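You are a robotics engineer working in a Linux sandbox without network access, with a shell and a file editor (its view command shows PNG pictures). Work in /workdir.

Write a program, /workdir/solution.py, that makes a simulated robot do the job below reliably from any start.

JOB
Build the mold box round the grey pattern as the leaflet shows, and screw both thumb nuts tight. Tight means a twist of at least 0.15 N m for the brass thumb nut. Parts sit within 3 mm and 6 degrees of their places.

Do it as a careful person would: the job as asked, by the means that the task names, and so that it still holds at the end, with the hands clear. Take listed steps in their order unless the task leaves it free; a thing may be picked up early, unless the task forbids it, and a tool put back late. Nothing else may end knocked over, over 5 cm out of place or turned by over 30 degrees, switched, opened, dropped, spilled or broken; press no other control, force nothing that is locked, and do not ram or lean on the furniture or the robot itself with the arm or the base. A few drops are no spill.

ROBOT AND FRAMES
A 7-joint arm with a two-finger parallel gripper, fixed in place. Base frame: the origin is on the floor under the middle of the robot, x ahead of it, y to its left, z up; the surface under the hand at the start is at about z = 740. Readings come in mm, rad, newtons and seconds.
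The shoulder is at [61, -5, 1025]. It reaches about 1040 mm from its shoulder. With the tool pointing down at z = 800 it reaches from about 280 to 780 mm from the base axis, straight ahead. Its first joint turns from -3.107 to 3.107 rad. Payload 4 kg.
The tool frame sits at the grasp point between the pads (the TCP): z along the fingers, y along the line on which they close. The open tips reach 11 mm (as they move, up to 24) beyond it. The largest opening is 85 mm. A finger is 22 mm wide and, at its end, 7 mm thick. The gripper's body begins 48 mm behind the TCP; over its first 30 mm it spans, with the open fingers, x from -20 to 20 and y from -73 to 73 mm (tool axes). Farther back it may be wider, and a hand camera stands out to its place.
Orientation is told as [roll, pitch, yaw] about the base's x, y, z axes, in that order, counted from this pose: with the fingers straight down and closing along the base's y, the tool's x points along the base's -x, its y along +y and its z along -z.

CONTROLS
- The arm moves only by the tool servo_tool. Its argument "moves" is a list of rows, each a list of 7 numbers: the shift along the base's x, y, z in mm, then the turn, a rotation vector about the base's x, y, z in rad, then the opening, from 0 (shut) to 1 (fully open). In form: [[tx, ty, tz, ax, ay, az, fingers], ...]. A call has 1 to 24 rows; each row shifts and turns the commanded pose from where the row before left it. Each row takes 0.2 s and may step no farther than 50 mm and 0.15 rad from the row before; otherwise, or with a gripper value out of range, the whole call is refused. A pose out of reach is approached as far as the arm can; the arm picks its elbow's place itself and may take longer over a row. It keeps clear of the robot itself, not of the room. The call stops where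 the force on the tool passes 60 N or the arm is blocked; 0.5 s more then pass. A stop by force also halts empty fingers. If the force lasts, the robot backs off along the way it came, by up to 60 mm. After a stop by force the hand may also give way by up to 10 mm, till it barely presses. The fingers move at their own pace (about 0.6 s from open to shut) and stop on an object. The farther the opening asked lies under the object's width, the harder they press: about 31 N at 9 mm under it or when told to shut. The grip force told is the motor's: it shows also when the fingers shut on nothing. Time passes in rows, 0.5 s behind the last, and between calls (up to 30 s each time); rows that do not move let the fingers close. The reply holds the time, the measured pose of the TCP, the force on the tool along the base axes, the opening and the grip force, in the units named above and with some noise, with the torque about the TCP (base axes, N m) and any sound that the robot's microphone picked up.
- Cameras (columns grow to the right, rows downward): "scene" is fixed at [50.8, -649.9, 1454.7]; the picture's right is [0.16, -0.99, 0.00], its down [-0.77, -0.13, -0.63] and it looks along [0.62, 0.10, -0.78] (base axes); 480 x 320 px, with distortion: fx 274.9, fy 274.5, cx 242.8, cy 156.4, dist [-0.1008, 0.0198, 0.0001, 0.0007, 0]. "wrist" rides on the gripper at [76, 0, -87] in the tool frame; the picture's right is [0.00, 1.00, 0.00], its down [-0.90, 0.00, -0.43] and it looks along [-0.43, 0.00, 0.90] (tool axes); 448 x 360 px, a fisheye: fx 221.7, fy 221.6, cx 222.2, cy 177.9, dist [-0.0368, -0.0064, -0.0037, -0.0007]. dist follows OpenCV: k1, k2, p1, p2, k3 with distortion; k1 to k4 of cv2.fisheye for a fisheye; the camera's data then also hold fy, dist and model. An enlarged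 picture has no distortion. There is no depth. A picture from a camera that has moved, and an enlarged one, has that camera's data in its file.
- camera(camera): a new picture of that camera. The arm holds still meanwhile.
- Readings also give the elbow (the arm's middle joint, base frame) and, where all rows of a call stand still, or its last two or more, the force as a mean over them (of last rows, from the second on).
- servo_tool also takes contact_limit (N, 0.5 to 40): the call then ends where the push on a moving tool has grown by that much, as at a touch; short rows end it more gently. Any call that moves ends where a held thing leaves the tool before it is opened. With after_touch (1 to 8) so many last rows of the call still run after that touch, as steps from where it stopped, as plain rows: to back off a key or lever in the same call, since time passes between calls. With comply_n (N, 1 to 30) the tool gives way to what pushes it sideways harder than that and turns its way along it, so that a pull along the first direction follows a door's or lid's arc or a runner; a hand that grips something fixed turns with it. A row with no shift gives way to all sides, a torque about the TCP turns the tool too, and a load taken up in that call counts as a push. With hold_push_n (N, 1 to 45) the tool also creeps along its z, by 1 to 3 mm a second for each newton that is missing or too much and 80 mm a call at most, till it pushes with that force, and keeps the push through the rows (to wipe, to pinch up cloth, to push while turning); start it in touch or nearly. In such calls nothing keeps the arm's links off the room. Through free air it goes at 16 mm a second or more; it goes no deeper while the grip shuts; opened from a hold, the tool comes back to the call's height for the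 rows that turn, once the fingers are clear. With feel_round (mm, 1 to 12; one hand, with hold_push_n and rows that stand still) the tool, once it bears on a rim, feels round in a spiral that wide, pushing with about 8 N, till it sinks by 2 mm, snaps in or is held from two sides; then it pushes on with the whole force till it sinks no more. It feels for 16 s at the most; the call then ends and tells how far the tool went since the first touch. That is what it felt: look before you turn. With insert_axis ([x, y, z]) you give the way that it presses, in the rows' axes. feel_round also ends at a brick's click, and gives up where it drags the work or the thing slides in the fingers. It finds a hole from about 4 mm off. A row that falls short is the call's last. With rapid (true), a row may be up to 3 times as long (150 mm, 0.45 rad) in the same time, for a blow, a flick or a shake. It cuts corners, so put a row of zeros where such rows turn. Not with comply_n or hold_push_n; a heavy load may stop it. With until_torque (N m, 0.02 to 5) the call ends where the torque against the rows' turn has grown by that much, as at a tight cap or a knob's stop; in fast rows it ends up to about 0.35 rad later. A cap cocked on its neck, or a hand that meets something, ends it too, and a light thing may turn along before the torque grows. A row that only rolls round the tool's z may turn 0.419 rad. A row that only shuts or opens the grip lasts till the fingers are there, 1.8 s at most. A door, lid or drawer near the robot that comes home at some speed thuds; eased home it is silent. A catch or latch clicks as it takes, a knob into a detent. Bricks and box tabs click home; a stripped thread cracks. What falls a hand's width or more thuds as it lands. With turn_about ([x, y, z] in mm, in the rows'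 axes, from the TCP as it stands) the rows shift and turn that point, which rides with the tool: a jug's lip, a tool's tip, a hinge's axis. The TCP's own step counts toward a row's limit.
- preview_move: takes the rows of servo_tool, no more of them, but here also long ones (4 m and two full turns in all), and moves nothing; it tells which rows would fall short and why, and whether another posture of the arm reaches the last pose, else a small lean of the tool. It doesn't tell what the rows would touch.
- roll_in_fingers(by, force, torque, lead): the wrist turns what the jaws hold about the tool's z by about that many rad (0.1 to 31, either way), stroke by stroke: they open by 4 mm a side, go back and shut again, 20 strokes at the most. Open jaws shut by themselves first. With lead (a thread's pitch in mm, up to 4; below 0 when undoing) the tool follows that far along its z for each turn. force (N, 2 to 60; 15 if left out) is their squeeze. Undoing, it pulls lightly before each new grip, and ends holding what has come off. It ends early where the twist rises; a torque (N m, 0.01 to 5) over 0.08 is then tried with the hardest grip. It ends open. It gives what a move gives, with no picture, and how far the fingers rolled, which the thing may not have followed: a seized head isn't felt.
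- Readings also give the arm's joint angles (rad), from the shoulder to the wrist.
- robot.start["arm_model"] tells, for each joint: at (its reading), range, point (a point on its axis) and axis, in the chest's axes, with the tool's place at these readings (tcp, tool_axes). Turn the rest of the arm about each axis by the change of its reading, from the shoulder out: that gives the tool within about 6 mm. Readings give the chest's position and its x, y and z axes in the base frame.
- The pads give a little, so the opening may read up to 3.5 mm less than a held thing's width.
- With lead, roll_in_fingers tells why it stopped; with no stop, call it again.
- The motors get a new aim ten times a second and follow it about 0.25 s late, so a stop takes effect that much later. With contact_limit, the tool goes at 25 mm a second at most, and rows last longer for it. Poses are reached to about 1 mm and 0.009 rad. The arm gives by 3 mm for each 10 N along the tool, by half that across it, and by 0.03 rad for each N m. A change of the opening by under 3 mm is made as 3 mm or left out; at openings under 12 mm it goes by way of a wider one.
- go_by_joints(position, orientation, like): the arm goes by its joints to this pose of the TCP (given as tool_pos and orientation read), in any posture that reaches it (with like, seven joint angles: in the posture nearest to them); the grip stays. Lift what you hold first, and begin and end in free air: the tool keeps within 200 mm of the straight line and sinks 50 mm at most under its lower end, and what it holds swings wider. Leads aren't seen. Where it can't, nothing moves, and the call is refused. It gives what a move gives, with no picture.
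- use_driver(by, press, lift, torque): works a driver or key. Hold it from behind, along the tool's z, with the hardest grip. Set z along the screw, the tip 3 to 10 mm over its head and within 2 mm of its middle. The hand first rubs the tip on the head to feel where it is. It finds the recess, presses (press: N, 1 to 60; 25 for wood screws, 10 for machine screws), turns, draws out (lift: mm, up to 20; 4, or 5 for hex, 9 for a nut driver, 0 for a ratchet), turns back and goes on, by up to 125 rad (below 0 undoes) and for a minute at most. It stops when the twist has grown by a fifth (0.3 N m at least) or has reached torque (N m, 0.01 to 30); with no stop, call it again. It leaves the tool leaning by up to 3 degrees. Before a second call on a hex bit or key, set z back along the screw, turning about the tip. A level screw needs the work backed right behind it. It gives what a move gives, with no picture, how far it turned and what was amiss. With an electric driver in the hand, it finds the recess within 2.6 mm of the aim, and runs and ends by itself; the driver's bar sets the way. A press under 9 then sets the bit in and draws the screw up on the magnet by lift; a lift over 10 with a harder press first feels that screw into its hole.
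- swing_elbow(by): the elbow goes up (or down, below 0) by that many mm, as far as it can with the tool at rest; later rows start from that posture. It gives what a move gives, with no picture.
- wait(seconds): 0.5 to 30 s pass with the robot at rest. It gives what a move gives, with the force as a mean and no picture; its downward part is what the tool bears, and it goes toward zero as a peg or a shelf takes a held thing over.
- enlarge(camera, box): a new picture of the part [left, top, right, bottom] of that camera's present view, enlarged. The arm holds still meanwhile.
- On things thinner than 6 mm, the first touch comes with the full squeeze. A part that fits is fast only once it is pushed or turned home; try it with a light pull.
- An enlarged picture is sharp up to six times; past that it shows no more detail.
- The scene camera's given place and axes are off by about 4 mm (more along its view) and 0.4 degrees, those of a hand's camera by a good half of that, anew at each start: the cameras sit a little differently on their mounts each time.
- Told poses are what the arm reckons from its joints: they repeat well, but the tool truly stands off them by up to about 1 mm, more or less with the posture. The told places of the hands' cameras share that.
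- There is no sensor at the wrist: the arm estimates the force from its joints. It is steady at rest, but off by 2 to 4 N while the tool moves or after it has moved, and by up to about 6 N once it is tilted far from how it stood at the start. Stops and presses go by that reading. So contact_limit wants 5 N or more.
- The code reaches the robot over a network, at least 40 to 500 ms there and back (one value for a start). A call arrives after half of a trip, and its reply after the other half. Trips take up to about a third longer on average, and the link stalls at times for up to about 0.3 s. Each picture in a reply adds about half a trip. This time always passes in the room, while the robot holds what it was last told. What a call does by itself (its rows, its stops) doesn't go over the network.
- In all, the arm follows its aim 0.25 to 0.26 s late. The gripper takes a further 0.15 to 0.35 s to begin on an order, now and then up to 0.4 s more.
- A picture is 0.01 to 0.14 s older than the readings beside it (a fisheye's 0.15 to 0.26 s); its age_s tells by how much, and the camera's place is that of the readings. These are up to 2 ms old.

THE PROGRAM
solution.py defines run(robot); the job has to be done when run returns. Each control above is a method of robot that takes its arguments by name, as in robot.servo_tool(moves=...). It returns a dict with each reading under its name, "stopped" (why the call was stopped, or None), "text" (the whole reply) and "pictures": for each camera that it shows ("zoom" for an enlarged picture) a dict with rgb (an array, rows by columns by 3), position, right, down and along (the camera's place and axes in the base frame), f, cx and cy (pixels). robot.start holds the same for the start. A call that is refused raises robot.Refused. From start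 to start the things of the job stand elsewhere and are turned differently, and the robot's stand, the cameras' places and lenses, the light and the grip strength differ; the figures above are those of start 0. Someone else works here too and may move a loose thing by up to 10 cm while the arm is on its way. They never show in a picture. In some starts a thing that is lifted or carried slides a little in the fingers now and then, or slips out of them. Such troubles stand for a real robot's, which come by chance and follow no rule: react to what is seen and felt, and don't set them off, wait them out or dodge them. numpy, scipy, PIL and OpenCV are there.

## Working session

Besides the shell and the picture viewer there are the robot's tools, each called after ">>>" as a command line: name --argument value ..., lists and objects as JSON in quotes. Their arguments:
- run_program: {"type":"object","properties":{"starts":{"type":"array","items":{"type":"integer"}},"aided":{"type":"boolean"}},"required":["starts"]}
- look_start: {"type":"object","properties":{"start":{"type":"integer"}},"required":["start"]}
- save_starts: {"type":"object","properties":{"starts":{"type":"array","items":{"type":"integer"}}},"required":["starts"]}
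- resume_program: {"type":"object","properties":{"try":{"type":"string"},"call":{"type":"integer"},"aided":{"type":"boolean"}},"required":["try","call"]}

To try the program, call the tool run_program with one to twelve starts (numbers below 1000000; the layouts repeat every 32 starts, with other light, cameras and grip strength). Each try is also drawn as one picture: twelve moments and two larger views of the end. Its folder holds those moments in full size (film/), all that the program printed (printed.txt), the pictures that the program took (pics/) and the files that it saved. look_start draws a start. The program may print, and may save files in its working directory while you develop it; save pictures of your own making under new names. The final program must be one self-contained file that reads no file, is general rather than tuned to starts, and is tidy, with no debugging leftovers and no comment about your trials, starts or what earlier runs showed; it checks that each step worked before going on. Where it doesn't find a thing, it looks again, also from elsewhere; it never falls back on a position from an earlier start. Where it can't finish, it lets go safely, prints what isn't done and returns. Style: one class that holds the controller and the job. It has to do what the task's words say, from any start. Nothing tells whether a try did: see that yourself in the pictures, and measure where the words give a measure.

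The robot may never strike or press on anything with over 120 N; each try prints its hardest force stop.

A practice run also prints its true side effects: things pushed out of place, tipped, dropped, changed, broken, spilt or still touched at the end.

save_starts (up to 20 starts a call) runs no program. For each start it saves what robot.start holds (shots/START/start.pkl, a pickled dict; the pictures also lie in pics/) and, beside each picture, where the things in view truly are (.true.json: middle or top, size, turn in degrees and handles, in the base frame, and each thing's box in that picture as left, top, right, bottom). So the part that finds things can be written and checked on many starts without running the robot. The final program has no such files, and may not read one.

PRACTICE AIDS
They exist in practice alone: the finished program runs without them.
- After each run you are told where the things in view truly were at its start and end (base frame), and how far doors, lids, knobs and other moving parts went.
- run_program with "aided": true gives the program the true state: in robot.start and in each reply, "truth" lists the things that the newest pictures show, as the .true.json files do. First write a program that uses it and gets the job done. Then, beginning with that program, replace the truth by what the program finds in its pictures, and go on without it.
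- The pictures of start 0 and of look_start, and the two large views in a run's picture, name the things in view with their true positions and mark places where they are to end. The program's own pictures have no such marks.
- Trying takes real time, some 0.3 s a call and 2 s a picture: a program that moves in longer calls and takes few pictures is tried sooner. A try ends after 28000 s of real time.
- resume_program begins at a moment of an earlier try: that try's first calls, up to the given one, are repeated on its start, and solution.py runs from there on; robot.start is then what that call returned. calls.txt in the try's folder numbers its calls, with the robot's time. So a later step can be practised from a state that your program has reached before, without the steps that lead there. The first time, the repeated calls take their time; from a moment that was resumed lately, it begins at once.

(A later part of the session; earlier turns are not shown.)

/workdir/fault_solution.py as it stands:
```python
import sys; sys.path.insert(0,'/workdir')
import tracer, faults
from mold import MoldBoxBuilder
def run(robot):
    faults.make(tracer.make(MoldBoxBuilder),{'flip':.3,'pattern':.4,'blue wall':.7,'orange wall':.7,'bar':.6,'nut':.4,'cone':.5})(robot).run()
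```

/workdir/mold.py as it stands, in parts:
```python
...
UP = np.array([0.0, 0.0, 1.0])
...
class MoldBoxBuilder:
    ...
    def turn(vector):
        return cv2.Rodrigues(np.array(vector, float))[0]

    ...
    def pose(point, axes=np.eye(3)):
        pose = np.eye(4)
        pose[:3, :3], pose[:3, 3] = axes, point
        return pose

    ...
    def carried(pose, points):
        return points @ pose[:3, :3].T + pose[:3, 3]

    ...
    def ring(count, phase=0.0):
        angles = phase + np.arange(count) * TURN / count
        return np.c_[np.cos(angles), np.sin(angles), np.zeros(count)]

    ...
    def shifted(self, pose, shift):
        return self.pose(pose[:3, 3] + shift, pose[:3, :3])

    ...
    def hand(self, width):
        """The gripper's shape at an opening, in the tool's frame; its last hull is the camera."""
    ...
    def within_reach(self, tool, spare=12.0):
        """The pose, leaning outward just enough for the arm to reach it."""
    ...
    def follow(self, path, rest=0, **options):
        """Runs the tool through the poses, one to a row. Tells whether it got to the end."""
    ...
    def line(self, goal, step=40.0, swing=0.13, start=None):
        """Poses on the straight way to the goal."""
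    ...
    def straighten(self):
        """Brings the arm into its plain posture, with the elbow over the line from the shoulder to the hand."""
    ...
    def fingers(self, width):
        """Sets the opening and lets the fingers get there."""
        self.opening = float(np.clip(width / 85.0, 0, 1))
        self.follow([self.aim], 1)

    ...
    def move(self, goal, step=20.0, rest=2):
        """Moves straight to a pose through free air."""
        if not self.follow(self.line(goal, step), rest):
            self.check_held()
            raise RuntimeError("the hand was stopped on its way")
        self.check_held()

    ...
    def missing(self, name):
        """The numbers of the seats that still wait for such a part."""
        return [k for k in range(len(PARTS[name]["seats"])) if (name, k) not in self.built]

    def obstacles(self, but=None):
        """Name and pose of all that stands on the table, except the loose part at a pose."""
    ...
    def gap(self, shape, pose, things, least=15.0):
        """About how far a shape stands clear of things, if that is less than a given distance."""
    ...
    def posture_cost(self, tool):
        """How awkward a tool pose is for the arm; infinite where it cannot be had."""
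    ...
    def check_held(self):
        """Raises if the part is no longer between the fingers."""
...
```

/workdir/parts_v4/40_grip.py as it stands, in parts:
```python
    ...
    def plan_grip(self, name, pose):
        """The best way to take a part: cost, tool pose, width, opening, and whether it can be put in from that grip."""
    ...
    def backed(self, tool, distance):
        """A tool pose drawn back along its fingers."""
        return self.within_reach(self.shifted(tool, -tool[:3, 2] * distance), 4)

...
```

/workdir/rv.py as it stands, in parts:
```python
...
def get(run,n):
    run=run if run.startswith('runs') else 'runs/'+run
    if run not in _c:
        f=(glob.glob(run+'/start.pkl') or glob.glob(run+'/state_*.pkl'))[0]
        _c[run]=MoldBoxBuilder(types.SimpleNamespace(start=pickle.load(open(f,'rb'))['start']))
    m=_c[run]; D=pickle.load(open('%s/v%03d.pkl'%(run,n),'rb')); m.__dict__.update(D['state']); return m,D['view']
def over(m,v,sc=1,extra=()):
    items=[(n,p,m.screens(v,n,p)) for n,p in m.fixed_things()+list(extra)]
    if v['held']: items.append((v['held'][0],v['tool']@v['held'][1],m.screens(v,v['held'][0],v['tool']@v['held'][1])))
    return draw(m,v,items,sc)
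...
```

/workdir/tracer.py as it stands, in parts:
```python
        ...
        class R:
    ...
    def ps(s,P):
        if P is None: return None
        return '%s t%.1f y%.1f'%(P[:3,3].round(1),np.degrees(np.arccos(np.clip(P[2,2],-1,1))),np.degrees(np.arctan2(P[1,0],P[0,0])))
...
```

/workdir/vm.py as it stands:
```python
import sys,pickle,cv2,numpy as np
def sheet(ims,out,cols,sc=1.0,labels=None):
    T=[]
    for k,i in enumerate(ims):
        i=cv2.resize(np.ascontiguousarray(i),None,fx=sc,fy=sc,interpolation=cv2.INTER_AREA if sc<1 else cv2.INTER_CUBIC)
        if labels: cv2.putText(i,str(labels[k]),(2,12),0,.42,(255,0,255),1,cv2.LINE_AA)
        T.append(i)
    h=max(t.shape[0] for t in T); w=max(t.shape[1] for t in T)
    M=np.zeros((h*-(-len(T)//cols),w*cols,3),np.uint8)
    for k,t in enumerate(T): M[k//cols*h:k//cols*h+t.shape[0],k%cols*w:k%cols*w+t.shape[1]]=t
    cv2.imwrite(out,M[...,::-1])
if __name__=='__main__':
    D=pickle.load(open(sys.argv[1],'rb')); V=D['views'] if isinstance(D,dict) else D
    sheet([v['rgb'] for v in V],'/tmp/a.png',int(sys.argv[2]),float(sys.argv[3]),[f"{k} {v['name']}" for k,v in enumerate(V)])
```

View /workdir/runs/021_start34/film.png

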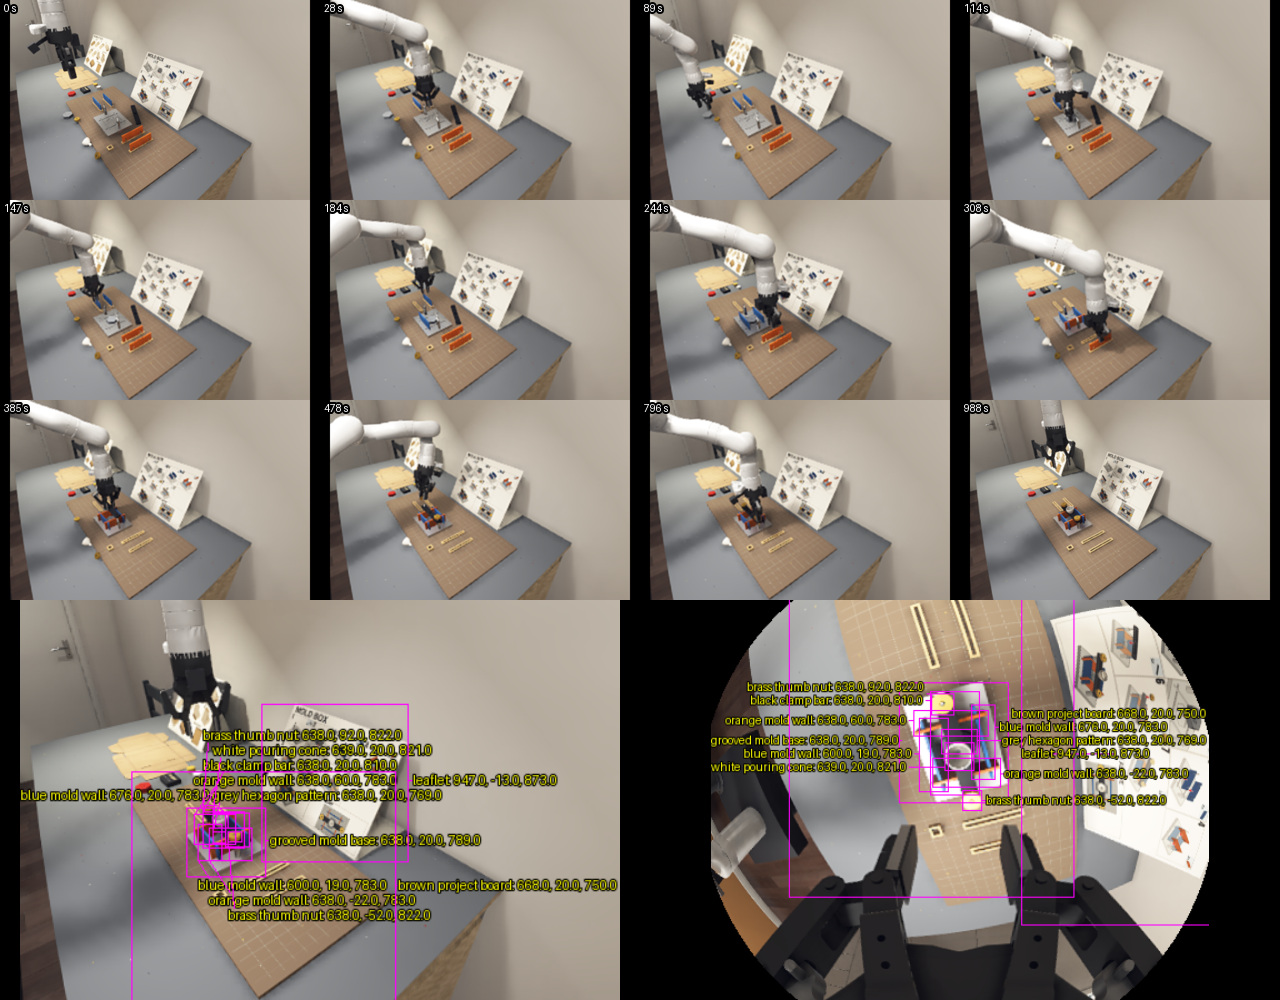

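```bash
cd /workdir; ls runs/021_start34/; ls runs/021_start34/pics | tail -5
```

```text
calls.txt
film
film.png
pics
printed.txt
solution.py
438_zoom.png
439_zoom.json
439_zoom.png
441_zoom.json
441_zoom.png
```

```bash
cd /workdir
cat > faults.py <<'E'
"""dev only: drops parts on purpose"""
import numpy as np, zlib
from mold import *
def make(T,P,slide=0.15):
  class F(T):
    def __init__(s,*a):
        super().__init__(*a); s.rng=np.random.default_rng(zlib.crc32(s.robot.start['pictures']['wrist']['rgb'].tobytes())); s.todo={k for k,p in P.items() if s.rng.random()<p}; s.p('FAULTS',s.todo)
    def insert(s):
        n=s.held[0]; R=s.rng
        if n in s.todo and (len(s.missing(n))==1 or R.random()<.5):
            s.todo.discard(n)
            s.move(s.within_reach(s.shifted(s.aim,UP*12),3),4)
            for k in range(200):
                p=s.at[:3,3]+np.r_[R.uniform(-15,15,2),R.uniform(5,55)]; tilt=R.uniform(0,.3)
                ax=s.at[:3,0]*R.choice([-1,1]) if n in('blue wall','orange wall','bar') else s.ring(1,R.uniform(0,7))[0]
                g=s.within_reach(s.pose(p,s.turn(ax*tilt)@s.at[:3,:3]))
                if s.posture_cost(g)<9 and s.gap(s.hand(60),g,s.obstacles())>6 and s.gap(s.shapes[n],g@s.held[1],s.obstacles())>4 and s.carried(g@s.held[1],s.shapes[n]['corners'])[:,2].min()>s.table+20: break
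            else: return super().insert()
            s.follow(s.line(g,8),2); s.p('FAULT drop',n,s.ps(g)); s.fingers(s.width+16); s.follow(s.line(s.within_reach(s.shifted(s.aim,UP*50))),1); s.fingers(0); s.check_held()
        elif R.random()<slide:
            d=[R.choice([0,1])*R.uniform(-3,3),0,-R.uniform(2,6.5)]; s.held=(n,s.shifted(s.held[1],d)); s.p('FAULT slide',n,np.round(d,1))
        super().insert()
  return F
E
cat > solution.py <<'E'
import sys; sys.path.insert(0,'/workdir')
import tracer, faults
from mold import *
def run(robot):
    faults.make(tracer.make(MoldBoxBuilder),{'pattern':.3,'blue wall':.7,'orange wall':.7,'bar':.5,'nut':.5,'cone':.5})(robot).run()
E
cp solution.py fault_solution.py
```

```text
(no output)
```

>>> run_program --starts '[64,65,68,69,71,72,76,77]' --aided true

```text
start 64: the program ran to its end; ended at 1357 s after 524 calls; force stops 0; side effects: none; picture: runs/022_start64/film.png
truly, at the start (base frame, mm): grooved mold base middle [465.0, -508.0, 789.0], turned -135.0 degrees; grey hexagon pattern middle [397.0, -379.0, 757.0], turned 124.0 degrees; blue mold wall middle [600.0, -373.0, 771.0], turned -135.0 degrees; orange mold wall middle [373.0, -635.0, 771.0], turned -45.0 degrees; blue mold wall middle [646.0, -419.0, 771.0], turned -135.0 degrees; orange mold wall middle [330.0, -679.0, 771.0], turned -45.0 degrees; black clamp bar middle [518.0, -605.0, 754.0], turned -135.0 degrees; white pouring cone middle [468.0, -354.0, 767.0], turned -112.0 degrees; brass thumb nut middle [403.0, -260.0, 747.0], turned -98.0 degrees; brass thumb nut middle [309.0, -441.0, 747.0], turned 58.0 degrees; brown project board middle [486.0, -529.0, 750.0], turned -135.0 degrees
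truly, at the end (base frame, mm): grooved mold base middle [464.0, -508.0, 789.0], turned -136.0 degrees; grey hexagon pattern middle [464.0, -508.0, 769.0], turned 44.0 degrees; blue mold wall middle [491.0, -535.0, 783.0], turned 44.0 degrees; orange mold wall middle [494.0, -480.0, 783.0], turned -46.0 degrees; blue mold wall middle [438.0, -480.0, 783.0], turned 44.0 degrees; orange mold wall middle [435.0, -536.0, 783.0], turned -46.0 degrees; black clamp bar middle [464.0, -508.0, 810.0], turned -136.0 degrees; white pouring cone middle [465.0, -508.0, 821.0], turned -128.0 degrees; brass thumb nut middle [412.0, -558.0, 822.0], turned -121.0 degrees; brass thumb nut middle [516.0, -458.0, 822.0], turned 45.0 degrees; brown project board middle [487.0, -529.0, 750.0], turned -135.0 degrees; leaflet middle [679.0, -721.0, 873.0], turned -135.0 degrees
truly, parts that move: brown kit box inner wall turns from 90 (shut) to 0 (open) degrees: -0 at the start, -0 to -0 on the way, -0 at the end; brown kit box left front ear turns from 90 (shut) to 0 (open) degrees: -0 at the start, -0 to -0 on the way, -0 at the end
While trying to put in pattern 1: the pattern slipped out of the fingers.
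While trying to put in pattern 1: the pattern slipped out of the fingers.
While trying to put in orange wall 2: the orange wall slipped out of the fingers.
While trying to put in orange wall 2: the orange wall slipped out of the fingers.
The mold box is built and both nuts are tight.

start 65: the program ran to its end; ended at 1126 s after 467 calls; force stops 0; side effects: none; picture: runs/022_start65/film.png
truly, at the start (base frame, mm): grooved mold base middle [438.0, -452.0, 789.0], turned 66.0 degrees; grey hexagon pattern middle [571.0, -269.0, 757.0], turned 55.0 degrees; blue mold wall middle [600.0, -303.0, 771.0], turned -135.0 degrees; orange mold wall middle [373.0, -564.0, 771.0], turned -45.0 degrees; blue mold wall middle [646.0, -349.0, 771.0], turned -135.0 degrees; orange mold wall middle [330.0, -608.0, 771.0], turned -45.0 degrees; black clamp bar middle [340.0, -682.0, 754.0], turned 146.0 degrees; white pouring cone middle [256.0, -400.0, 758.0], turned -121.0 degrees; brass thumb nut middle [310.0, -252.0, 747.0], turned 103.0 degrees; brass thumb nut middle [625.0, -231.0, 756.0], turned 35.0 degrees; small red hexagon middle [738.0, -59.0, 748.0], turned -135.0 degrees
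truly, at the end (base frame, mm): grooved mold base middle [438.0, -452.0, 789.0], turned 66.0 degrees; grey hexagon pattern middle [438.0, -452.0, 769.0], turned -54.0 degrees; blue mold wall middle [403.0, -436.0, 783.0], turned 66.0 degrees; orange mold wall middle [421.0, -489.0, 783.0], turned -24.0 degrees; blue mold wall middle [472.0, -467.0, 783.0], turned 66.0 degrees; orange mold wall middle [454.0, -414.0, 783.0], turned -24.0 degrees; black clamp bar middle [437.0, -452.0, 810.0], turned 66.0 degrees; white pouring cone middle [438.0, -452.0, 821.0], turned -129.0 degrees; brass thumb nut middle [408.0, -518.0, 822.0], turned 67.0 degrees; brass thumb nut middle [467.0, -386.0, 822.0], turned 13.0 degrees; brown project board middle [486.0, -458.0, 750.0], turned -135.0 degrees; leaflet middle [680.0, -660.0, 873.0], turned -135.0 degrees
truly, parts that move: brown kit box inner wall turns from 90 (shut) to 0 (open) degrees: -0 at the start, -0 to -0 on the way, -0 at the end
While trying to put in pattern 1: the pattern slipped out of the fingers.
While trying to put in blue wall 1: the blue wall slipped out of the fingers.
While trying to put in orange wall 1: the orange wall does not go in as it is held.
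While trying to put in cone 1: the cone slipped out of the fingers.
The mold box is built and both nuts are tight.

start 68: the program ran to its end; ended at 1329 s after 511 calls; force stops 0; side effects: none; picture: runs/022_start68/film.png
truly, at the start (base frame, mm): grooved mold base middle [70.0, -638.0, 789.0], turned -180.0 degrees; grey hexagon pattern middle [277.0, -513.0, 757.0], turned 103.0 degrees; blue mold wall middle [260.0, -638.0, 771.0], turned -180.0 degrees; orange mold wall middle [-85.0, -663.0, 771.0], turned -90.0 degrees; blue mold wall middle [260.0, -703.0, 771.0], turned -180.0 degrees; orange mold wall middle [-147.0, -663.0, 771.0], turned -90.0 degrees; black clamp bar middle [99.0, -776.0, 754.0], turned -160.0 degrees; white pouring cone middle [-22.0, -427.0, 758.0], turned -120.0 degrees; brass thumb nut middle [89.0, -431.0, 747.0], turned 41.0 degrees; brass thumb nut middle [-142.0, -548.0, 756.0], turned -122.0 degrees; small red hexagon middle [530.0, -563.0, 748.0], turned -180.0 degrees; black packet middle [524.0, -653.0, 749.0], turned -177.0 degrees; brown kit box left front ear middle [676.0, -556.0, 741.0], turned to -0.0 degrees (shut 90.0, open 0.0)
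truly, at the end (base frame, mm): grooved mold base middle [70.0, -638.0, 789.0], turned 180.0 degrees; grey hexagon pattern middle [71.0, -639.0, 769.0], turned 180.0 degrees; blue mold wall middle [70.0, -600.0, 783.0], turned -180.0 degrees; orange mold wall middle [29.0, -639.0, 783.0], turned -90.0 degrees; blue mold wall middle [70.0, -676.0, 783.0], turned -180.0 degrees; orange mold wall middle [111.0, -638.0, 783.0], turned -90.0 degrees; black clamp bar middle [70.0, -638.0, 810.0], turned -180.0 degrees; white pouring cone middle [70.0, -638.0, 821.0], turned -98.0 degrees; brass thumb nut middle [142.0, -638.0, 822.0], turned 23.0 degrees; brass thumb nut middle [-2.0, -638.0, 822.0], turned -135.0 degrees; brown project board middle [70.0, -668.0, 750.0], turned -180.0 degrees; leaflet middle [59.0, -947.0, 873.0], turned -178.0 degrees
truly, parts that move: brown kit box left front ear turns from 90 (shut) to 0 (open) degrees: -0 at the start, -0 to -0 on the way, -0 at the end; brown kit box inner wall turns from 90 (shut) to 0 (open) degrees: -0 at the start, -0 to -0 on the way, -0 at the end
While trying to put in blue wall 1: the blue wall slipped out of the fingers.
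While trying to put in orange wall 1: the orange wall slipped out of the fingers.
While trying to put in cone 1: the cone slipped out of the fingers.
The mold box is built and both nuts are tight.

start 69: the program ran to its end; ended at 1119 s after 434 calls; force stops 0; side effects: none; picture: runs/022_start69/film.png
truly, at the start (base frame, mm): grooved mold base middle [395.0, -508.0, 789.0], turned -135.0 degrees; grey hexagon pattern middle [170.0, -471.0, 748.0], turned -140.0 degrees; blue mold wall middle [529.0, -373.0, 771.0], turned -135.0 degrees; orange mold wall middle [303.0, -635.0, 771.0], turned -45.0 degrees; blue mold wall middle [575.0, -419.0, 771.0], turned -135.0 degrees; orange mold wall middle [259.0, -679.0, 771.0], turned -45.0 degrees; black clamp bar middle [436.0, -641.0, 754.0], turned 36.0 degrees; white pouring cone middle [281.0, -359.0, 758.0], turned 160.0 degrees; brass thumb nut middle [477.0, -289.0, 756.0], turned 168.0 degrees; brass thumb nut middle [416.0, -221.0, 747.0], turned 25.0 degrees; brown project board middle [416.0, -529.0, 750.0], turned -135.0 degrees
truly, at the end (base frame, mm): grooved mold base middle [395.0, -508.0, 789.0], turned -135.0 degrees; grey hexagon pattern middle [395.0, -508.0, 769.0], turned -135.0 degrees; blue mold wall middle [368.0, -481.0, 783.0], turned -135.0 degrees; orange mold wall middle [366.0, -537.0, 783.0], turned -45.0 degrees; blue mold wall middle [422.0, -535.0, 783.0], turned -135.0 degrees; orange mold wall middle [424.0, -479.0, 783.0], turned -45.0 degrees; black clamp bar middle [395.0, -508.0, 810.0], turned 45.0 degrees; white pouring cone middle [395.0, -508.0, 821.0], turned 145.0 degrees; brass thumb nut middle [446.0, -457.0, 822.0], turned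 153.0 degrees; brass thumb nut middle [343.0, -559.0, 822.0], turned -5.0 degrees; brown project board middle [416.0, -529.0, 750.0], turned -135.0 degrees; leaflet middle [617.0, -718.0, 873.0], turned -135.0 degrees
truly, parts that move: brown kit box inner wall turns from 90 (shut) to 0 (open) degrees: -0 at the start, -0 to -0 on the way, -0 at the end; brown kit box left front ear turns from 90 (shut) to 0 (open) degrees: -0 at the start, -0 to -0 on the way, -0 at the end
While trying to put in blue wall 1: the blue wall slipped out of the fingers.
The mold box is built and both nuts are tight.

start 71: the program ran to its end; ended at 877 s after 457 calls; force stops 0; side effects: none; picture: runs/022_start71/film.png
truly, at the start (base frame, mm): grooved mold base middle [395.0, -508.0, 789.0], turned -135.0 degrees; grey hexagon pattern middle [236.0, -375.0, 748.0], turned 71.0 degrees; blue mold wall middle [529.0, -373.0, 771.0], turned -135.0 degrees; orange mold wall middle [303.0, -635.0, 771.0], turned -45.0 degrees; blue mold wall middle [575.0, -419.0, 771.0], turned -135.0 degrees; orange mold wall middle [259.0, -679.0, 771.0], turned -45.0 degrees; black clamp bar middle [479.0, -578.0, 754.0], turned 32.0 degrees; white pouring cone middle [360.0, -312.0, 752.0], turned -56.0 degrees; brass thumb nut middle [448.0, -390.0, 756.0], turned 34.0 degrees; brass thumb nut middle [135.0, -561.0, 749.0], turned 55.0 degrees; small red hexagon middle [667.0, -129.0, 748.0], turned -135.0 degrees; brown kit box left front ear middle [765.0, -21.0, 741.0], turned to -0.0 degrees (shut 90.0, open 0.0); black packet middle [726.0, -197.0, 749.0], turned -132.0 degrees
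truly, at the end (base frame, mm): grooved mold base middle [395.0, -508.0, 789.0], turned -135.0 degrees; grey hexagon pattern middle [395.0, -508.0, 769.0], turned 45.0 degrees; blue mold wall middle [669.0, -314.0, 751.0], turned 163.0 degrees; orange mold wall middle [303.0, -635.0, 771.0], turned -45.0 degrees; blue mold wall middle [368.0, -481.0, 783.0], turned 45.0 degrees; orange mold wall middle [259.0, -679.0, 771.0], turned -45.0 degrees; black clamp bar middle [479.0, -578.0, 754.0], turned 32.0 degrees; white pouring cone middle [360.0, -312.0, 752.0], turned -56.0 degrees; brass thumb nut middle [448.0, -390.0, 756.0], turned 34.0 degrees; brass thumb nut middle [135.0, -561.0, 748.0], turned 56.0 degrees; white tub middle [759.0, -284.0, 751.0], turned -135.0 degrees; black packet middle [726.0, -197.0, 749.0], turned -132.0 degrees; gold tub middle [802.0, -242.0, 751.0], turned -135.0 degrees; small red hexagon middle [667.0, -129.0, 748.0], turned -135.0 degrees; brown kit box inner wall middle [804.0, -141.0, 741.0], turned to -0.0 degrees (shut 90.0, open 0.0); brown kit box wall top middle [824.0, -121.0, 741.0], turned to -0.0 degrees (shut 90.0, open 0.0)
truly, parts that move: brown kit box left front ear turns from 90 (shut) to 0 (open) degrees: -0 at the start, -0 to -0 on the way, -0 at the end; brown kit box inner wall turns from 90 (shut) to 0 (open) degrees: -0 at the start, -0 to -0 on the way, -0 at the end; brown kit box wall top turns from 90 (shut) to 0 (open) degrees: -0 at the start, -0 to -0 on the way, -0 at the end
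While trying to put in pattern 1: the pattern slipped out of the fingers.
While trying to put in blue wall 1: the blue wall slipped out of the fingers.
Not done: put in blue wall 2, put in orange wall 1, put in orange wall 2, put in bar 1, put in nut 1, put in nut 2, tighten nut 1, tighten nut 2, put in cone 1.

start 72: the program ran to its end; ended at 912 s after 468 calls; force stops 0; side effects: none; picture: runs/022_start72/film.png
truly, at the start (base frame, mm): grooved mold base middle [430.0, -472.0, 789.0], turned -135.0 degrees; grey hexagon pattern middle [431.0, -288.0, 757.0], turned 57.0 degrees; blue mold wall middle [564.0, -338.0, 771.0], turned -135.0 degrees; orange mold wall middle [338.0, -600.0, 771.0], turned -45.0 degrees; blue mold wall middle [610.0, -384.0, 771.0], turned -135.0 degrees; orange mold wall middle [294.0, -643.0, 771.0], turned -45.0 degrees; black clamp bar middle [515.0, -557.0, 754.0], turned -135.0 degrees; white pouring cone middle [184.0, -614.0, 767.0], turned 2.0 degrees; brass thumb nut middle [299.0, -426.0, 756.0], turned 94.0 degrees; brass thumb nut middle [175.0, -518.0, 754.0], turned -138.0 degrees; small red hexagon middle [702.0, -94.0, 748.0], turned -135.0 degrees
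truly, at the end (base frame, mm): grooved mold base middle [430.0, -472.0, 789.0], turned -135.0 degrees; blue mold wall middle [403.0, -446.0, 783.0], turned 45.0 degrees; orange mold wall middle [338.0, -600.0, 771.0], turned -45.0 degrees; blue mold wall middle [691.0, -303.0, 751.0], turned 168.0 degrees; orange mold wall middle [294.0, -643.0, 771.0], turned -45.0 degrees; black clamp bar middle [515.0, -557.0, 754.0], turned -135.0 degrees; white tub middle [795.0, -249.0, 751.0], turned -135.0 degrees; black packet middle [762.0, -162.0, 749.0], turned -132.0 degrees; gold tub middle [837.0, -206.0, 751.0], turned -135.0 degrees; small red hexagon middle [702.0, -94.0, 748.0], turned -135.0 degrees; brown kit box inner wall middle [839.0, -106.0, 741.0], turned to -0.0 degrees (shut 90.0, open 0.0); brown kit box wall top middle [859.0, -85.0, 741.0], turned to -0.0 degrees (shut 90.0, open 0.0); brown kit box front wall middle [880.0, -65.0, 741.0], turned to -0.0 degrees (shut 90.0, open 0.0); brown project board middle [451.0, -494.0, 750.0], turned -135.0 degrees; brown kit box right front ear middle [959.0, -144.0, 741.0], turned to -0.0 degrees (shut 90.0, open 0.0); brown kit box left front ear middle [800.0, 14.0, 741.0], turned to -0.0 degrees (shut 90.0, open 0.0)
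truly, parts that move: brown kit box inner wall turns from 90 (shut) to 0 (open) degrees: -0 at the start, -0 to -0 on the way, -0 at the end; brown kit box wall top turns from 90 (shut) to 0 (open) degrees: -0 at the start, -0 to -0 on the way, -0 at the end; brown kit box front wall turns from 90 (shut) to 0 (open) degrees: -0 at the start, -0 to -0 on the way, -0 at the end; brown kit box right front ear turns from 90 (shut) to 0 (open) degrees: -0 at the start, -0 to -0 on the way, -0 at the end; brown kit box left front ear turns from 90 (shut) to 0 (open) degrees: -0 at the start, -0 to -0 on the way, -0 at the end
While trying to put in pattern 1: the pattern slipped out of the fingers.
While trying to put in pattern 1: the pattern slipped out of the fingers.
While trying to put in blue wall 2: the blue wall slipped out of the fingers.
While trying to put in blue wall 2: the blue wall slipped out of the fingers.
Not done: put in blue wall 2, put in orange wall 1, put in orange wall 2, put in bar 1, put in nut 1, put in nut 2, tighten nut 1, tighten nut 2, put in cone 1.

start 76: the program ran to its end; ended at 623 s after 306 calls; force stops 0; side effects: none; picture: runs/022_start76/film.png
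truly, at the start (base frame, mm): grooved mold base middle [638.0, 120.0, 789.0], turned -90.0 degrees; grey hexagon pattern middle [441.0, 43.0, 748.0], turned -44.0 degrees; blue mold wall middle [638.0, 310.0, 771.0], turned -90.0 degrees; orange mold wall middle [663.0, -35.0, 771.0], turned 0.0 degrees; blue mold wall middle [703.0, 310.0, 771.0], turned -90.0 degrees; orange mold wall middle [663.0, -97.0, 771.0], turned 0.0 degrees; black clamp bar middle [792.0, 149.0, 754.0], turned 96.0 degrees; white pouring cone middle [531.0, 25.0, 767.0], turned -52.0 degrees; brass thumb nut middle [549.0, -70.0, 756.0], turned -21.0 degrees; brass thumb nut middle [451.0, -95.0, 747.0], turned -2.0 degrees; brown project board middle [668.0, 120.0, 750.0], turned -90.0 degrees
truly, at the end (base frame, mm): grooved mold base middle [638.0, 120.0, 789.0], turned -90.0 degrees; grey hexagon pattern middle [639.0, 120.0, 769.0], turned -90.0 degrees; blue mold wall middle [640.0, 319.0, 758.0], turned -88.0 degrees; orange mold wall middle [663.0, -35.0, 771.0], turned 0.0 degrees; blue mold wall middle [703.0, 310.0, 771.0], turned -90.0 degrees; orange mold wall middle [663.0, -97.0, 771.0], turned 0.0 degrees; black clamp bar middle [792.0, 149.0, 754.0], turned 96.0 degrees; white pouring cone middle [531.0, 25.0, 767.0], turned -52.0 degrees; brass thumb nut middle [549.0, -70.0, 756.0], turned -21.0 degrees; brass thumb nut middle [451.0, -95.0, 747.0], turned -2.0 degrees; brown project board middle [668.0, 120.0, 750.0], turned -90.0 degrees; white tub middle [738.0, 536.0, 751.0], turned -90.0 degrees; leaflet middle [940.0, 120.0, 873.0], turned -90.0 degrees; black packet middle [653.0, 574.0, 749.0], turned -87.0 degrees; small red hexagon middle [563.0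, 580.0, 748.0], turned -90.0 degrees; gold tub middle [738.0, 596.0, 751.0], turned -90.0 degrees
truly, parts that move: brown kit box inner wall turns from 90 (shut) to 0 (open) degrees: -0 at the start, -0 to -0 on the way, -0 at the end
While trying to put in pattern 1: the pattern slipped out of the fingers.
While trying to put in blue wall 1: the blue wall slipped out of the fingers.
While trying to put in blue wall 1: the fingers met something on their way to the blue wall.
While trying to put in blue wall 1: the fingers met something on their way to the blue wall.
While trying to put in blue wall 1: the fingers met something on their way to the blue wall.
While trying to put in blue wall 1: the fingers met something on their way to the blue wall.
While trying to put in blue wall 1: the fingers met something on their way to the blue wall.
While trying to put in blue wall 1: the fingers met something on their way to the blue wall.
While trying to put in blue wall 1: the fingers met something on their way to the blue wall.
While trying to put in blue wall 1: the fingers met something on their way to the blue wall.
While trying to put in blue wall 1: the fingers met something on their way to the blue wall.
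While trying to put in blue wall 1: the fingers met something on their way to the blue wall.
While trying to put in blue wall 1: the fingers met something on their way to the blue wall.
While trying to put in blue wall 1: the fingers met something on their way to the blue wall.
While trying to put in blue wall 1: the fingers met something on their way to the blue wall.
While trying to put in blue wall 1: the fingers met something on their way to the blue wall.
While trying to put in blue wall 1: the fingers met something on their way to the blue wall.
While trying to put in blue wall 1: the fingers met something on their way to the blue wall.
While trying to put in blue wall 1: the fingers met something on their way to the blue wall.
While trying to put in blue wall 1: the fingers met something on their way to the blue wall.
While trying to put in blue wall 1: the fingers met something on their way to the blue wall.
Not done: put in blue wall 1, put in blue wall 2, put in orange wall 1, put in orange wall 2, put in bar 1, put in nut 1, put in nut 2, tighten nut 1, tighten nut 2, put in cone 1.

start 77: the program ran to its end; ended at 888 s after 444 calls; force stops 0; side effects: none; picture: runs/022_start77/film.png
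truly, at the start (base frame, mm): grooved mold base middle [430.0, -472.0, 789.0], turned -135.0 degrees; grey hexagon pattern middle [500.0, -271.0, 757.0], turned -162.0 degrees; blue mold wall middle [564.0, -338.0, 771.0], turned -135.0 degrees; orange mold wall middle [338.0, -600.0, 771.0], turned -45.0 degrees; blue mold wall middle [610.0, -384.0, 771.0], turned -135.0 degrees; orange mold wall middle [294.0, -643.0, 771.0], turned -45.0 degrees; black clamp bar middle [468.0, -634.0, 754.0], turned -114.0 degrees; white pouring cone middle [218.0, -398.0, 758.0], turned 172.0 degrees; brass thumb nut middle [310.0, -291.0, 747.0], turned 33.0 degrees; brass thumb nut middle [282.0, -364.0, 747.0], turned 100.0 degrees; brown project board middle [451.0, -494.0, 750.0], turned -135.0 degrees
truly, at the end (base frame, mm): grooved mold base middle [430.0, -472.0, 789.0], turned -135.0 degrees; grey hexagon pattern middle [430.0, -472.0, 769.0], turned -135.0 degrees; blue mold wall middle [403.0, -446.0, 783.0], turned 45.0 degrees; orange mold wall middle [338.0, -600.0, 771.0], turned -45.0 degrees; blue mold wall middle [635.0, -250.0, 751.0], turned 155.0 degrees; orange mold wall middle [294.0, -643.0, 771.0], turned -45.0 degrees; black clamp bar middle [468.0, -634.0, 754.0], turned -114.0 degrees; white pouring cone middle [218.0, -398.0, 758.0], turned 172.0 degrees; brass thumb nut middle [310.0, -291.0, 747.0], turned 33.0 degrees; brass thumb nut middle [282.0, -364.0, 747.0], turned 100.0 degrees; black packet middle [762.0, -162.0, 749.0], turned -132.0 degrees; white tub middle [795.0, -249.0, 751.0], turned -135.0 degrees; small red hexagon middle [702.0, -94.0, 748.0], turned -135.0 degrees; gold tub middle [837.0, -206.0, 751.0], turned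 -135.0 degrees; brown kit box inner wall middle [839.0, -106.0, 741.0], turned to -0.0 degrees (shut 90.0, open 0.0); brown kit box wall top middle [859.0, -85.0, 741.0], turned to -0.0 degrees (shut 90.0, open 0.0)
truly, parts that move: brown kit box inner wall turns from 90 (shut) to 0 (open) degrees: -0 at the start, -0 to -0 on the way, -0 at the end; brown kit box wall top turns from 90 (shut) to 0 (open) degrees: -0 at the start, -0 to -0 on the way, -0 at the end
While trying to put in blue wall 1: the blue wall slipped out of the fingers.
While trying to put in blue wall 2: the fingers did not close on the blue wall.
Not done: put in blue wall 2, put in orange wall 1, put in orange wall 2, put in bar 1, put in nut 1, put in nut 2, tighten nut 1, tighten nut 2, put in cone 1.
```

```bash
cd /workdir && for s in 71 72 77; do echo "## $s"; awk '/FAULT drop blue/{f=1} f' runs/022_start$s/log.txt | grep -E "FAULT|!!!|examine|stroke|plan|rest at" | grep -v onbase | cut -c1-165 | head -19; done; echo "## 76"; awk '/FAULT drop blue/{f=1} f' runs/022_start76/log.txt | cut -c1-165 | head -12
```

```text
## 71
  88  168 FAULT drop blue wall [ 534.6 -361.8  840.4] t178.4 y45.1
  91  172 !!! While trying to put in blue wall 1: the blue wall slipped out of the fingers.
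 102  187 examine blue wall [30, 31] [ 551.5 -380.6  756.6] t102.2 y43.8 0.77 ERR [-0.51 -0.62  0.65] y-0.2 tilt 101 4s
 102  187 plan NONE [ 551.5 -380.6  756.6] t102.2 y43.8
 102  187 plan 0.08 [ 574.7 -420.2  799.2] t179.6 y45.1 roll 4.61 str -67 5 18 True grip [-0.   0.  28.3] t180.0 y0.0 0.0s
 106  194 examine blue wall [32, 33] [ 574.5 -419.4  771.1] t0.0 y45.0 0.77 ERR [-0.47 -0.44  0.12] y-0.0 tilt 0 3s
 106  194 plan 0.07 [ 574.5 -419.4  799.4] t180.0 y45.0 roll 4.61 str -66 5 18 True grip [ 0.   0.  28.3] t180.0 y0.0 0.0s
 141  250 examine blue wall [42, 43] [ 551.6 -380.6  756.7] t102.9 y43.9 0.74 ERR [-0.37 -0.6   0.75] y-0.1 tilt 101 4s
 141  250 plan NONE [ 551.6 -380.6  756.7] t102.9 y43.9
 141  250 stroke 24.578507989482848 [ 641.7 -294.   751.5] t90.0 y43.9 [90.09 86.65  0.  ] [ 551.6 -380.6  782.8] t180.0 y45.8 (0, True)
 151  281 examine blue wall [44, 45] [ 628.5 -306.8  751.5] t90.0 y45.3 0.67 ERR [-0.48  0.24  0.54] y0.3 tilt 90 3s
 151  281 plan 9.29 [ 628.5 -306.8  772.3] t180.0 y45.3 roll 4.43 str -87 44 57 False grip [ 0.   0.  20.8] t90.0 y0.0 0.0s
 160  298 plan 9.25 [ 628.8 -307.1  772.3] t180.0 y-22.2 roll 3.25 str -86 44 57 False grip [ 0.  -0.  20.8] t90.0 y0.0 0.0s
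 160  298 plan 9.27 [ 648.8 -307.1  772.3] t180.0 y-67.2 roll 2.45 str -69 44 57 False grip [ 0.   0.  20.8] t90.0 y-0.0 0.0s
 160  298 plan 9.26 [ 588.8 -267.1  772.3] t180.0 y22.8 roll 4.01 str -140 44 57 False grip [ 0.  -0.  20.8] t90.0 y0.0 0.0s
 160  298 plan 9.27 [ 628.8 -287.1  772.3] t180.0 y-67.2 roll 2.44 str -95 44 57 False grip [-0.  -0.  20.8] t90.0 y-180.0 0.0s
 160  298 plan 9.27 [ 588.8 -267.1  772.3] t180.0 y-67.2 roll 2.44 str -140 44 57 False grip [ 0.   0.  20.8] t90.0 y-0.0 0.0s
 160  298 plan 9.25 [ 588.8 -247.1  772.3] t180.0 y-22.2 roll 3.19 str -149 44 57 False grip [ 0.  -0.  20.8] t90.0 y0.0 0.0s
 160  298 plan 9.25 [ 688.8 -347.1  772.3] t180.0 y-22.2 roll 3.26 str -15 44 57 False grip [ 0.  -0.  20.8] t90.0 y0.0 0.0s
## 72
 137  252 FAULT drop blue wall [ 600.8 -397.4  827.4] t163.4 y45.1
 140  256 !!! While trying to put in blue wall 2: the blue wall slipped out of the fingers.
 151  271 examine blue wall [43, 44] [ 593.1 -389.5  758.3] t90.3 y44.3 0.74 ERR [0.05 0.49 0.34] y0.3 tilt 90 3s
 152  271 plan 7.59 [ 571.7 -410.2  774. ] t135.0 y44.6 roll 4.93 str -70 44 57 False grip [10.   0.  32.1] t90.0 y0.0 0.2s
 161  288 plan 4.12 [ 607.6 -419.2  839.2] t126.0 y-22.9 roll 3.54 str -284 5 18 False grip [-11.2   0.   42.7] t144.0 y-180.0 0.1s
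 162  288 rest at [ 633.4 -430.1  805.1] t90.0 y-84.5 1.0s
 170  306 examine FAILED blue wall 47 [ 635. -430.  806.] 0.20 1s
 176  316 examine blue wall [49, 50] [ 667.2 -376.8  755.6] t78.7 y72.6 0.86 ERR [0.22 0.22 0.58] y-0.4 tilt 79 2s
 176  316 plan NONE [ 667.2 -376.8  755.6] t78.7 y72.6
 178  316 stroke 11.808454858649828 [ 643.3 -453.1  751.3] t90.0 y72.6 [-23.96 -76.33   0.  ] [ 688.8 -308.1  778.6] t180.0 y-107.4 (14, False)
 185  336 examine FAILED blue wall 51 [ 643. -453.  751.] 0.27 1s
 191  347 examine blue wall [53, 54] [ 646.2 -410.9  751.3] t90.0 y60.5 0.72 ERR [0.22 0.14 0.34] y-0.5 tilt 90 2s
 191  347 plan 9.58 [ 646.2 -410.9  772.1] t180.0 y-119.5 roll 1.67 str -18 44 51 False grip [-0.   0.  20.8] t90.0 y-180.0 0.1s
 199  363 plan 9.25 [ 687.1 -311.2  772.1] t180.0 y-52.0 roll 2.69 str -33 44 57 False grip [ 0.   0.  20.8] t90.0 y-180.0 0.0s
 199  363 plan 9.27 [ 707.1 -311.2  772.1] t180.0 y-97.0 roll 1.90 str -15 44 57 False grip [-0.   0.  20.8] t90.0 y180.0 0.0s
 199  363 plan 9.26 [ 707.1 -291.2  772.1] t180.0 y-7.0 roll 3.44 str -24 44 57 False grip [ 0.   0.  20.8] t90.0 y-180.0 0.0s
 199  363 plan 9.26 [ 647.1 -251.2  772.1] t180.0 y-74.5 roll 2.25 str -95 44 57 False grip [-0.   0.  20.8] t90.0 y180.0 0.0s
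 199  363 plan 9.27 [ 707.1 -311.2  772.1] t180.0 y-97.0 roll 1.90 str -15 44 57 False grip [ 0.   0.  20.8] t90.0 y0.0 0.0s
 199  363 plan 9.25 [ 687.1 -311.2  772.1] t180.0 y-52.0 roll 2.69 str -33 44 57 False grip [ 0.   0.  20.8] t90.0 y0.0 0.0s
## 77
  72  147 FAULT drop blue wall [ 604.  -394.4  822.3] t172.3 y44.9
  75  151 !!! While trying to put in blue wall 1: the blue wall slipped out of the fingers.
  86  167 examine blue wall [27, 28] [ 596.  -379.2  756.7] t102.5 y40.3 0.84 ERR [ 0.03 -0.2  -0.33] y0.3 tilt 103 4s
  86  167 plan NONE [ 596.  -379.2  756.7] t102.5 y40.3
  86  167 plan 0.07 [ 564.2 -338.4  798.3] t179.8 y45.3 roll 4.52 str -121 5 18 True grip [ 0.   0.  28.3] t180.0 y0.0 0.0s
  90  175 examine blue wall [29, 30] [ 563.8 -337.7  770.1] t0.0 y45.2 0.71 ERR [-0.16  0.34 -0.88] y0.2 tilt 0 4s
  90  175 plan 0.08 [ 563.8 -337.7  798.4] t180.0 y45.2 roll 4.52 str -123 5 18 True grip [ 0.   0.  28.3] t180.0 y0.0 0.0s
 125  235 examine blue wall [39, 40] [ 596.  -379.5  756.7] t102.6 y40.3 0.81 ERR [-0.05 -0.46 -0.28] y0.3 tilt 103 4s
 125  235 plan 10.60 [ 623.3 -350.3  777.7] t167.3 y40.3 roll 4.37 str -135 44 57 False grip [-40.    0.   20.8] t90.0 y0.0 0.0s
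 133  252 plan 9.29 [ 596.3 -480.   771.3] t180.0 y40.2 roll 4.57 str -13 44 57 False grip [-0.   0.  20.8] t90.0 y0.0 0.0s
 133  252 plan 9.28 [ 516.3 -300.   771.3] t180.0 y40.2 roll 4.43 str -186 44 57 False grip [ 0.  -0.  20.8] t90.0 y0.0 0.0s
 133  252 plan 9.37 [ 576.3 -260.   771.3] t180.0 y40.2 roll 4.31 str -154 44 51 False grip [-0.   0.  20.8] t90.0 y0.0 0.0s
 133  252 plan 9.26 [ 676.3 -300.   771.3] t180.0 y-49.8 roll 2.73 str -47 44 57 False grip [ 0.   0.  20.8] t90.0 y0.0 0.0s
 133  252 plan 9.29 [ 616.3 -460.   771.3] t180.0 y40.2 roll 4.53 str -11 44 57 False grip [ 0.   0.  20.8] t90.0 y180.0 0.0s
 133  252 plan 9.25 [ 596.3 -240.   771.3] t180.0 y-4.8 roll 3.48 str -145 44 57 False grip [ 0.   0.  20.8] t90.0 y0.0 0.0s
 133  252 plan 9.26 [ 616.3 -240.   771.3] t180.0 y-49.8 roll 2.68 str -127 44 57 False grip [-0.   0.  20.8] t90.0 y0.0 0.0s
 133  252 plan 9.27 [ 696.3 -320.   771.3] t180.0 y-72.3 roll 2.35 str -21 44 57 False grip [ 0.   0.  20.8] t90.0 y-180.0 0.0s
 133  252 plan 9.29 [ 656.3 -260.   771.3] t180.0 y-94.8 roll 1.90 str -82 44 57 False grip [ 0.   0.  20.8] t90.0 y180.0 0.0s
 133  252 plan 9.28 [ 516.3 -300.   771.3] t180.0 y40.2 roll 4.43 str -186 44 57 False grip [ 0.   0.  20.8] t90.0 y180.0 0.0s
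## 76
  85  178 FAULT drop blue wall [626.2 318.7 818.7] t167.8 y89.9
  88  182 !!! While trying to put in blue wall 1: the blue wall slipped out of the fingers.
  88  182 recover
  90  185 === build pattern 03:16:32
  93  187 base 28 [638.   119.15] 89.69 0.75 ERR [-0.81  0.25 -0.17] y-0.3 tilt 0
  95  191 examine pattern [27, 29] onbase [ 0.3 -0.7  5.2] t0.9 y-0.0 0.77 ERR [-0.57 -0.43  1.39] y-0.3 tilt 0 1s
  95  191 === build blue wall 03:16:37
 100  202 examine blue wall [30, 31] [640.2 318.9 759. ] t89.8 y92.0 0.61 ERR [ 0.18 -0.05  0.96] y-0.0 tilt 90 4s
 101  202 plan 7.88 [641.  292.8 778.5] t144.1 y92.1 roll 4.56 str -139 44 57 False grip [ 9.7  0.  31.2] t90.0 y-0.0 0.4s
 105  210   stop touch [641.8, 284.0, 792.4] [-2.0, 0.8, -2.4]
 105  212 !!! While trying to put in blue wall 1: the fingers met something on their way to the blue wall.
 105  212 recover
```

```bash
cd /workdir && export OMP_NUM_THREADS=1; python - <<'E'
from rv import *
ims=[];L=[]
for r,n in (('022_start76',30),('022_start76',31),('022_start76',32),('022_start72',45),('022_start72',46),('022_start72',47)):
    m,v=get(r,n); ims.append(over(m,v)); L.append(r[-2:]+':%d'%n)
sheet(ims,'/tmp/a.png',3,0.9,L)
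m,v=get('022_start76',32); m.within_the_arms_means=lambda t:True
P=m.loose['blue wall'][0]; r=m.plan_grip('blue wall',P); t=r[1]; print(ps(t),r[2:])
for back in (0,8,16,24):
    T=m.backed(t,back); print(back,T[:3,3],{a:round(m.gap(m.hand(57),T,[(a,b)]),1) for a,b in m.obstacles(P)+[('blue wall',P)] if m.gap(m.hand(57),T,[(a,b)])<12})
print([(a,ps(b)) for a,b in m.obstacles(P) if a in('rack','blue wall')])
E
sed -n '/plan 7.59/,/examine FAILED/p' runs/022_start72/log.txt | cut -c1-170
```

```text
[641.01 292.78 778.54] t144.1 y92.1 (44, 57, False)
0 [641.01 292.78 778.54] {'blue wall': np.float64(6.6)}
8 [641.15 288.09 785.02] {'blue wall': np.float64(6.6)}
16 [641.28 283.4  791.5 ] {'blue wall': np.float64(6.6)}
24 [641.42 278.71 797.98] {'blue wall': np.float64(10.7)}
[('rack', '[638.36 309.51 752.02] t0.0 y89.7'), ('blue wall', '[703.88 309.22 770.9 ] t0.4 y88.8'), ('rack', '[703.88 309.22 751.9 ] t0.4 y88.8'), ('rack', '[662.33 -36.03 751.99] t0.3 y-0.2'), ('rack', '[663.51 -98.2  752.04] t0.5 y-0.4')]
 152  271 plan 7.59 [ 571.7 -410.2  774. ] t135.0 y44.6 roll 4.93 str -70 44 57 False grip [10.   0.  32.1] t90.0 y0.0 0.2s
 160  288 picked w 44.0 [ 9.2  0.  31.6] t90.0 y0.1
 161  288 plan 4.12 [ 607.6 -419.2  839.2] t126.0 y-22.9 roll 3.54 str -284 5 18 False grip [-11.2   0.   42.7] t144.0 y-180.0 0.1s
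 162  288 rest at [ 633.4 -430.1  805.1] t90.0 y-84.5 1.0s
 164  294 grip 46 [ 9.01 -0.19 31.49] ax [    1. -1000.] 0.80 ERR [-0.5  -0.37  0.14] y16.2 tilt 90
 166  297   stop touch [640.8, -415.3, 834.3] [-0.4, -2.0, 1.7]
 168  303 === build blue wall 03:18:32
 170  306 examine FAILED blue wall 47 [ 635. -430.  806.] 0.20 1s
```

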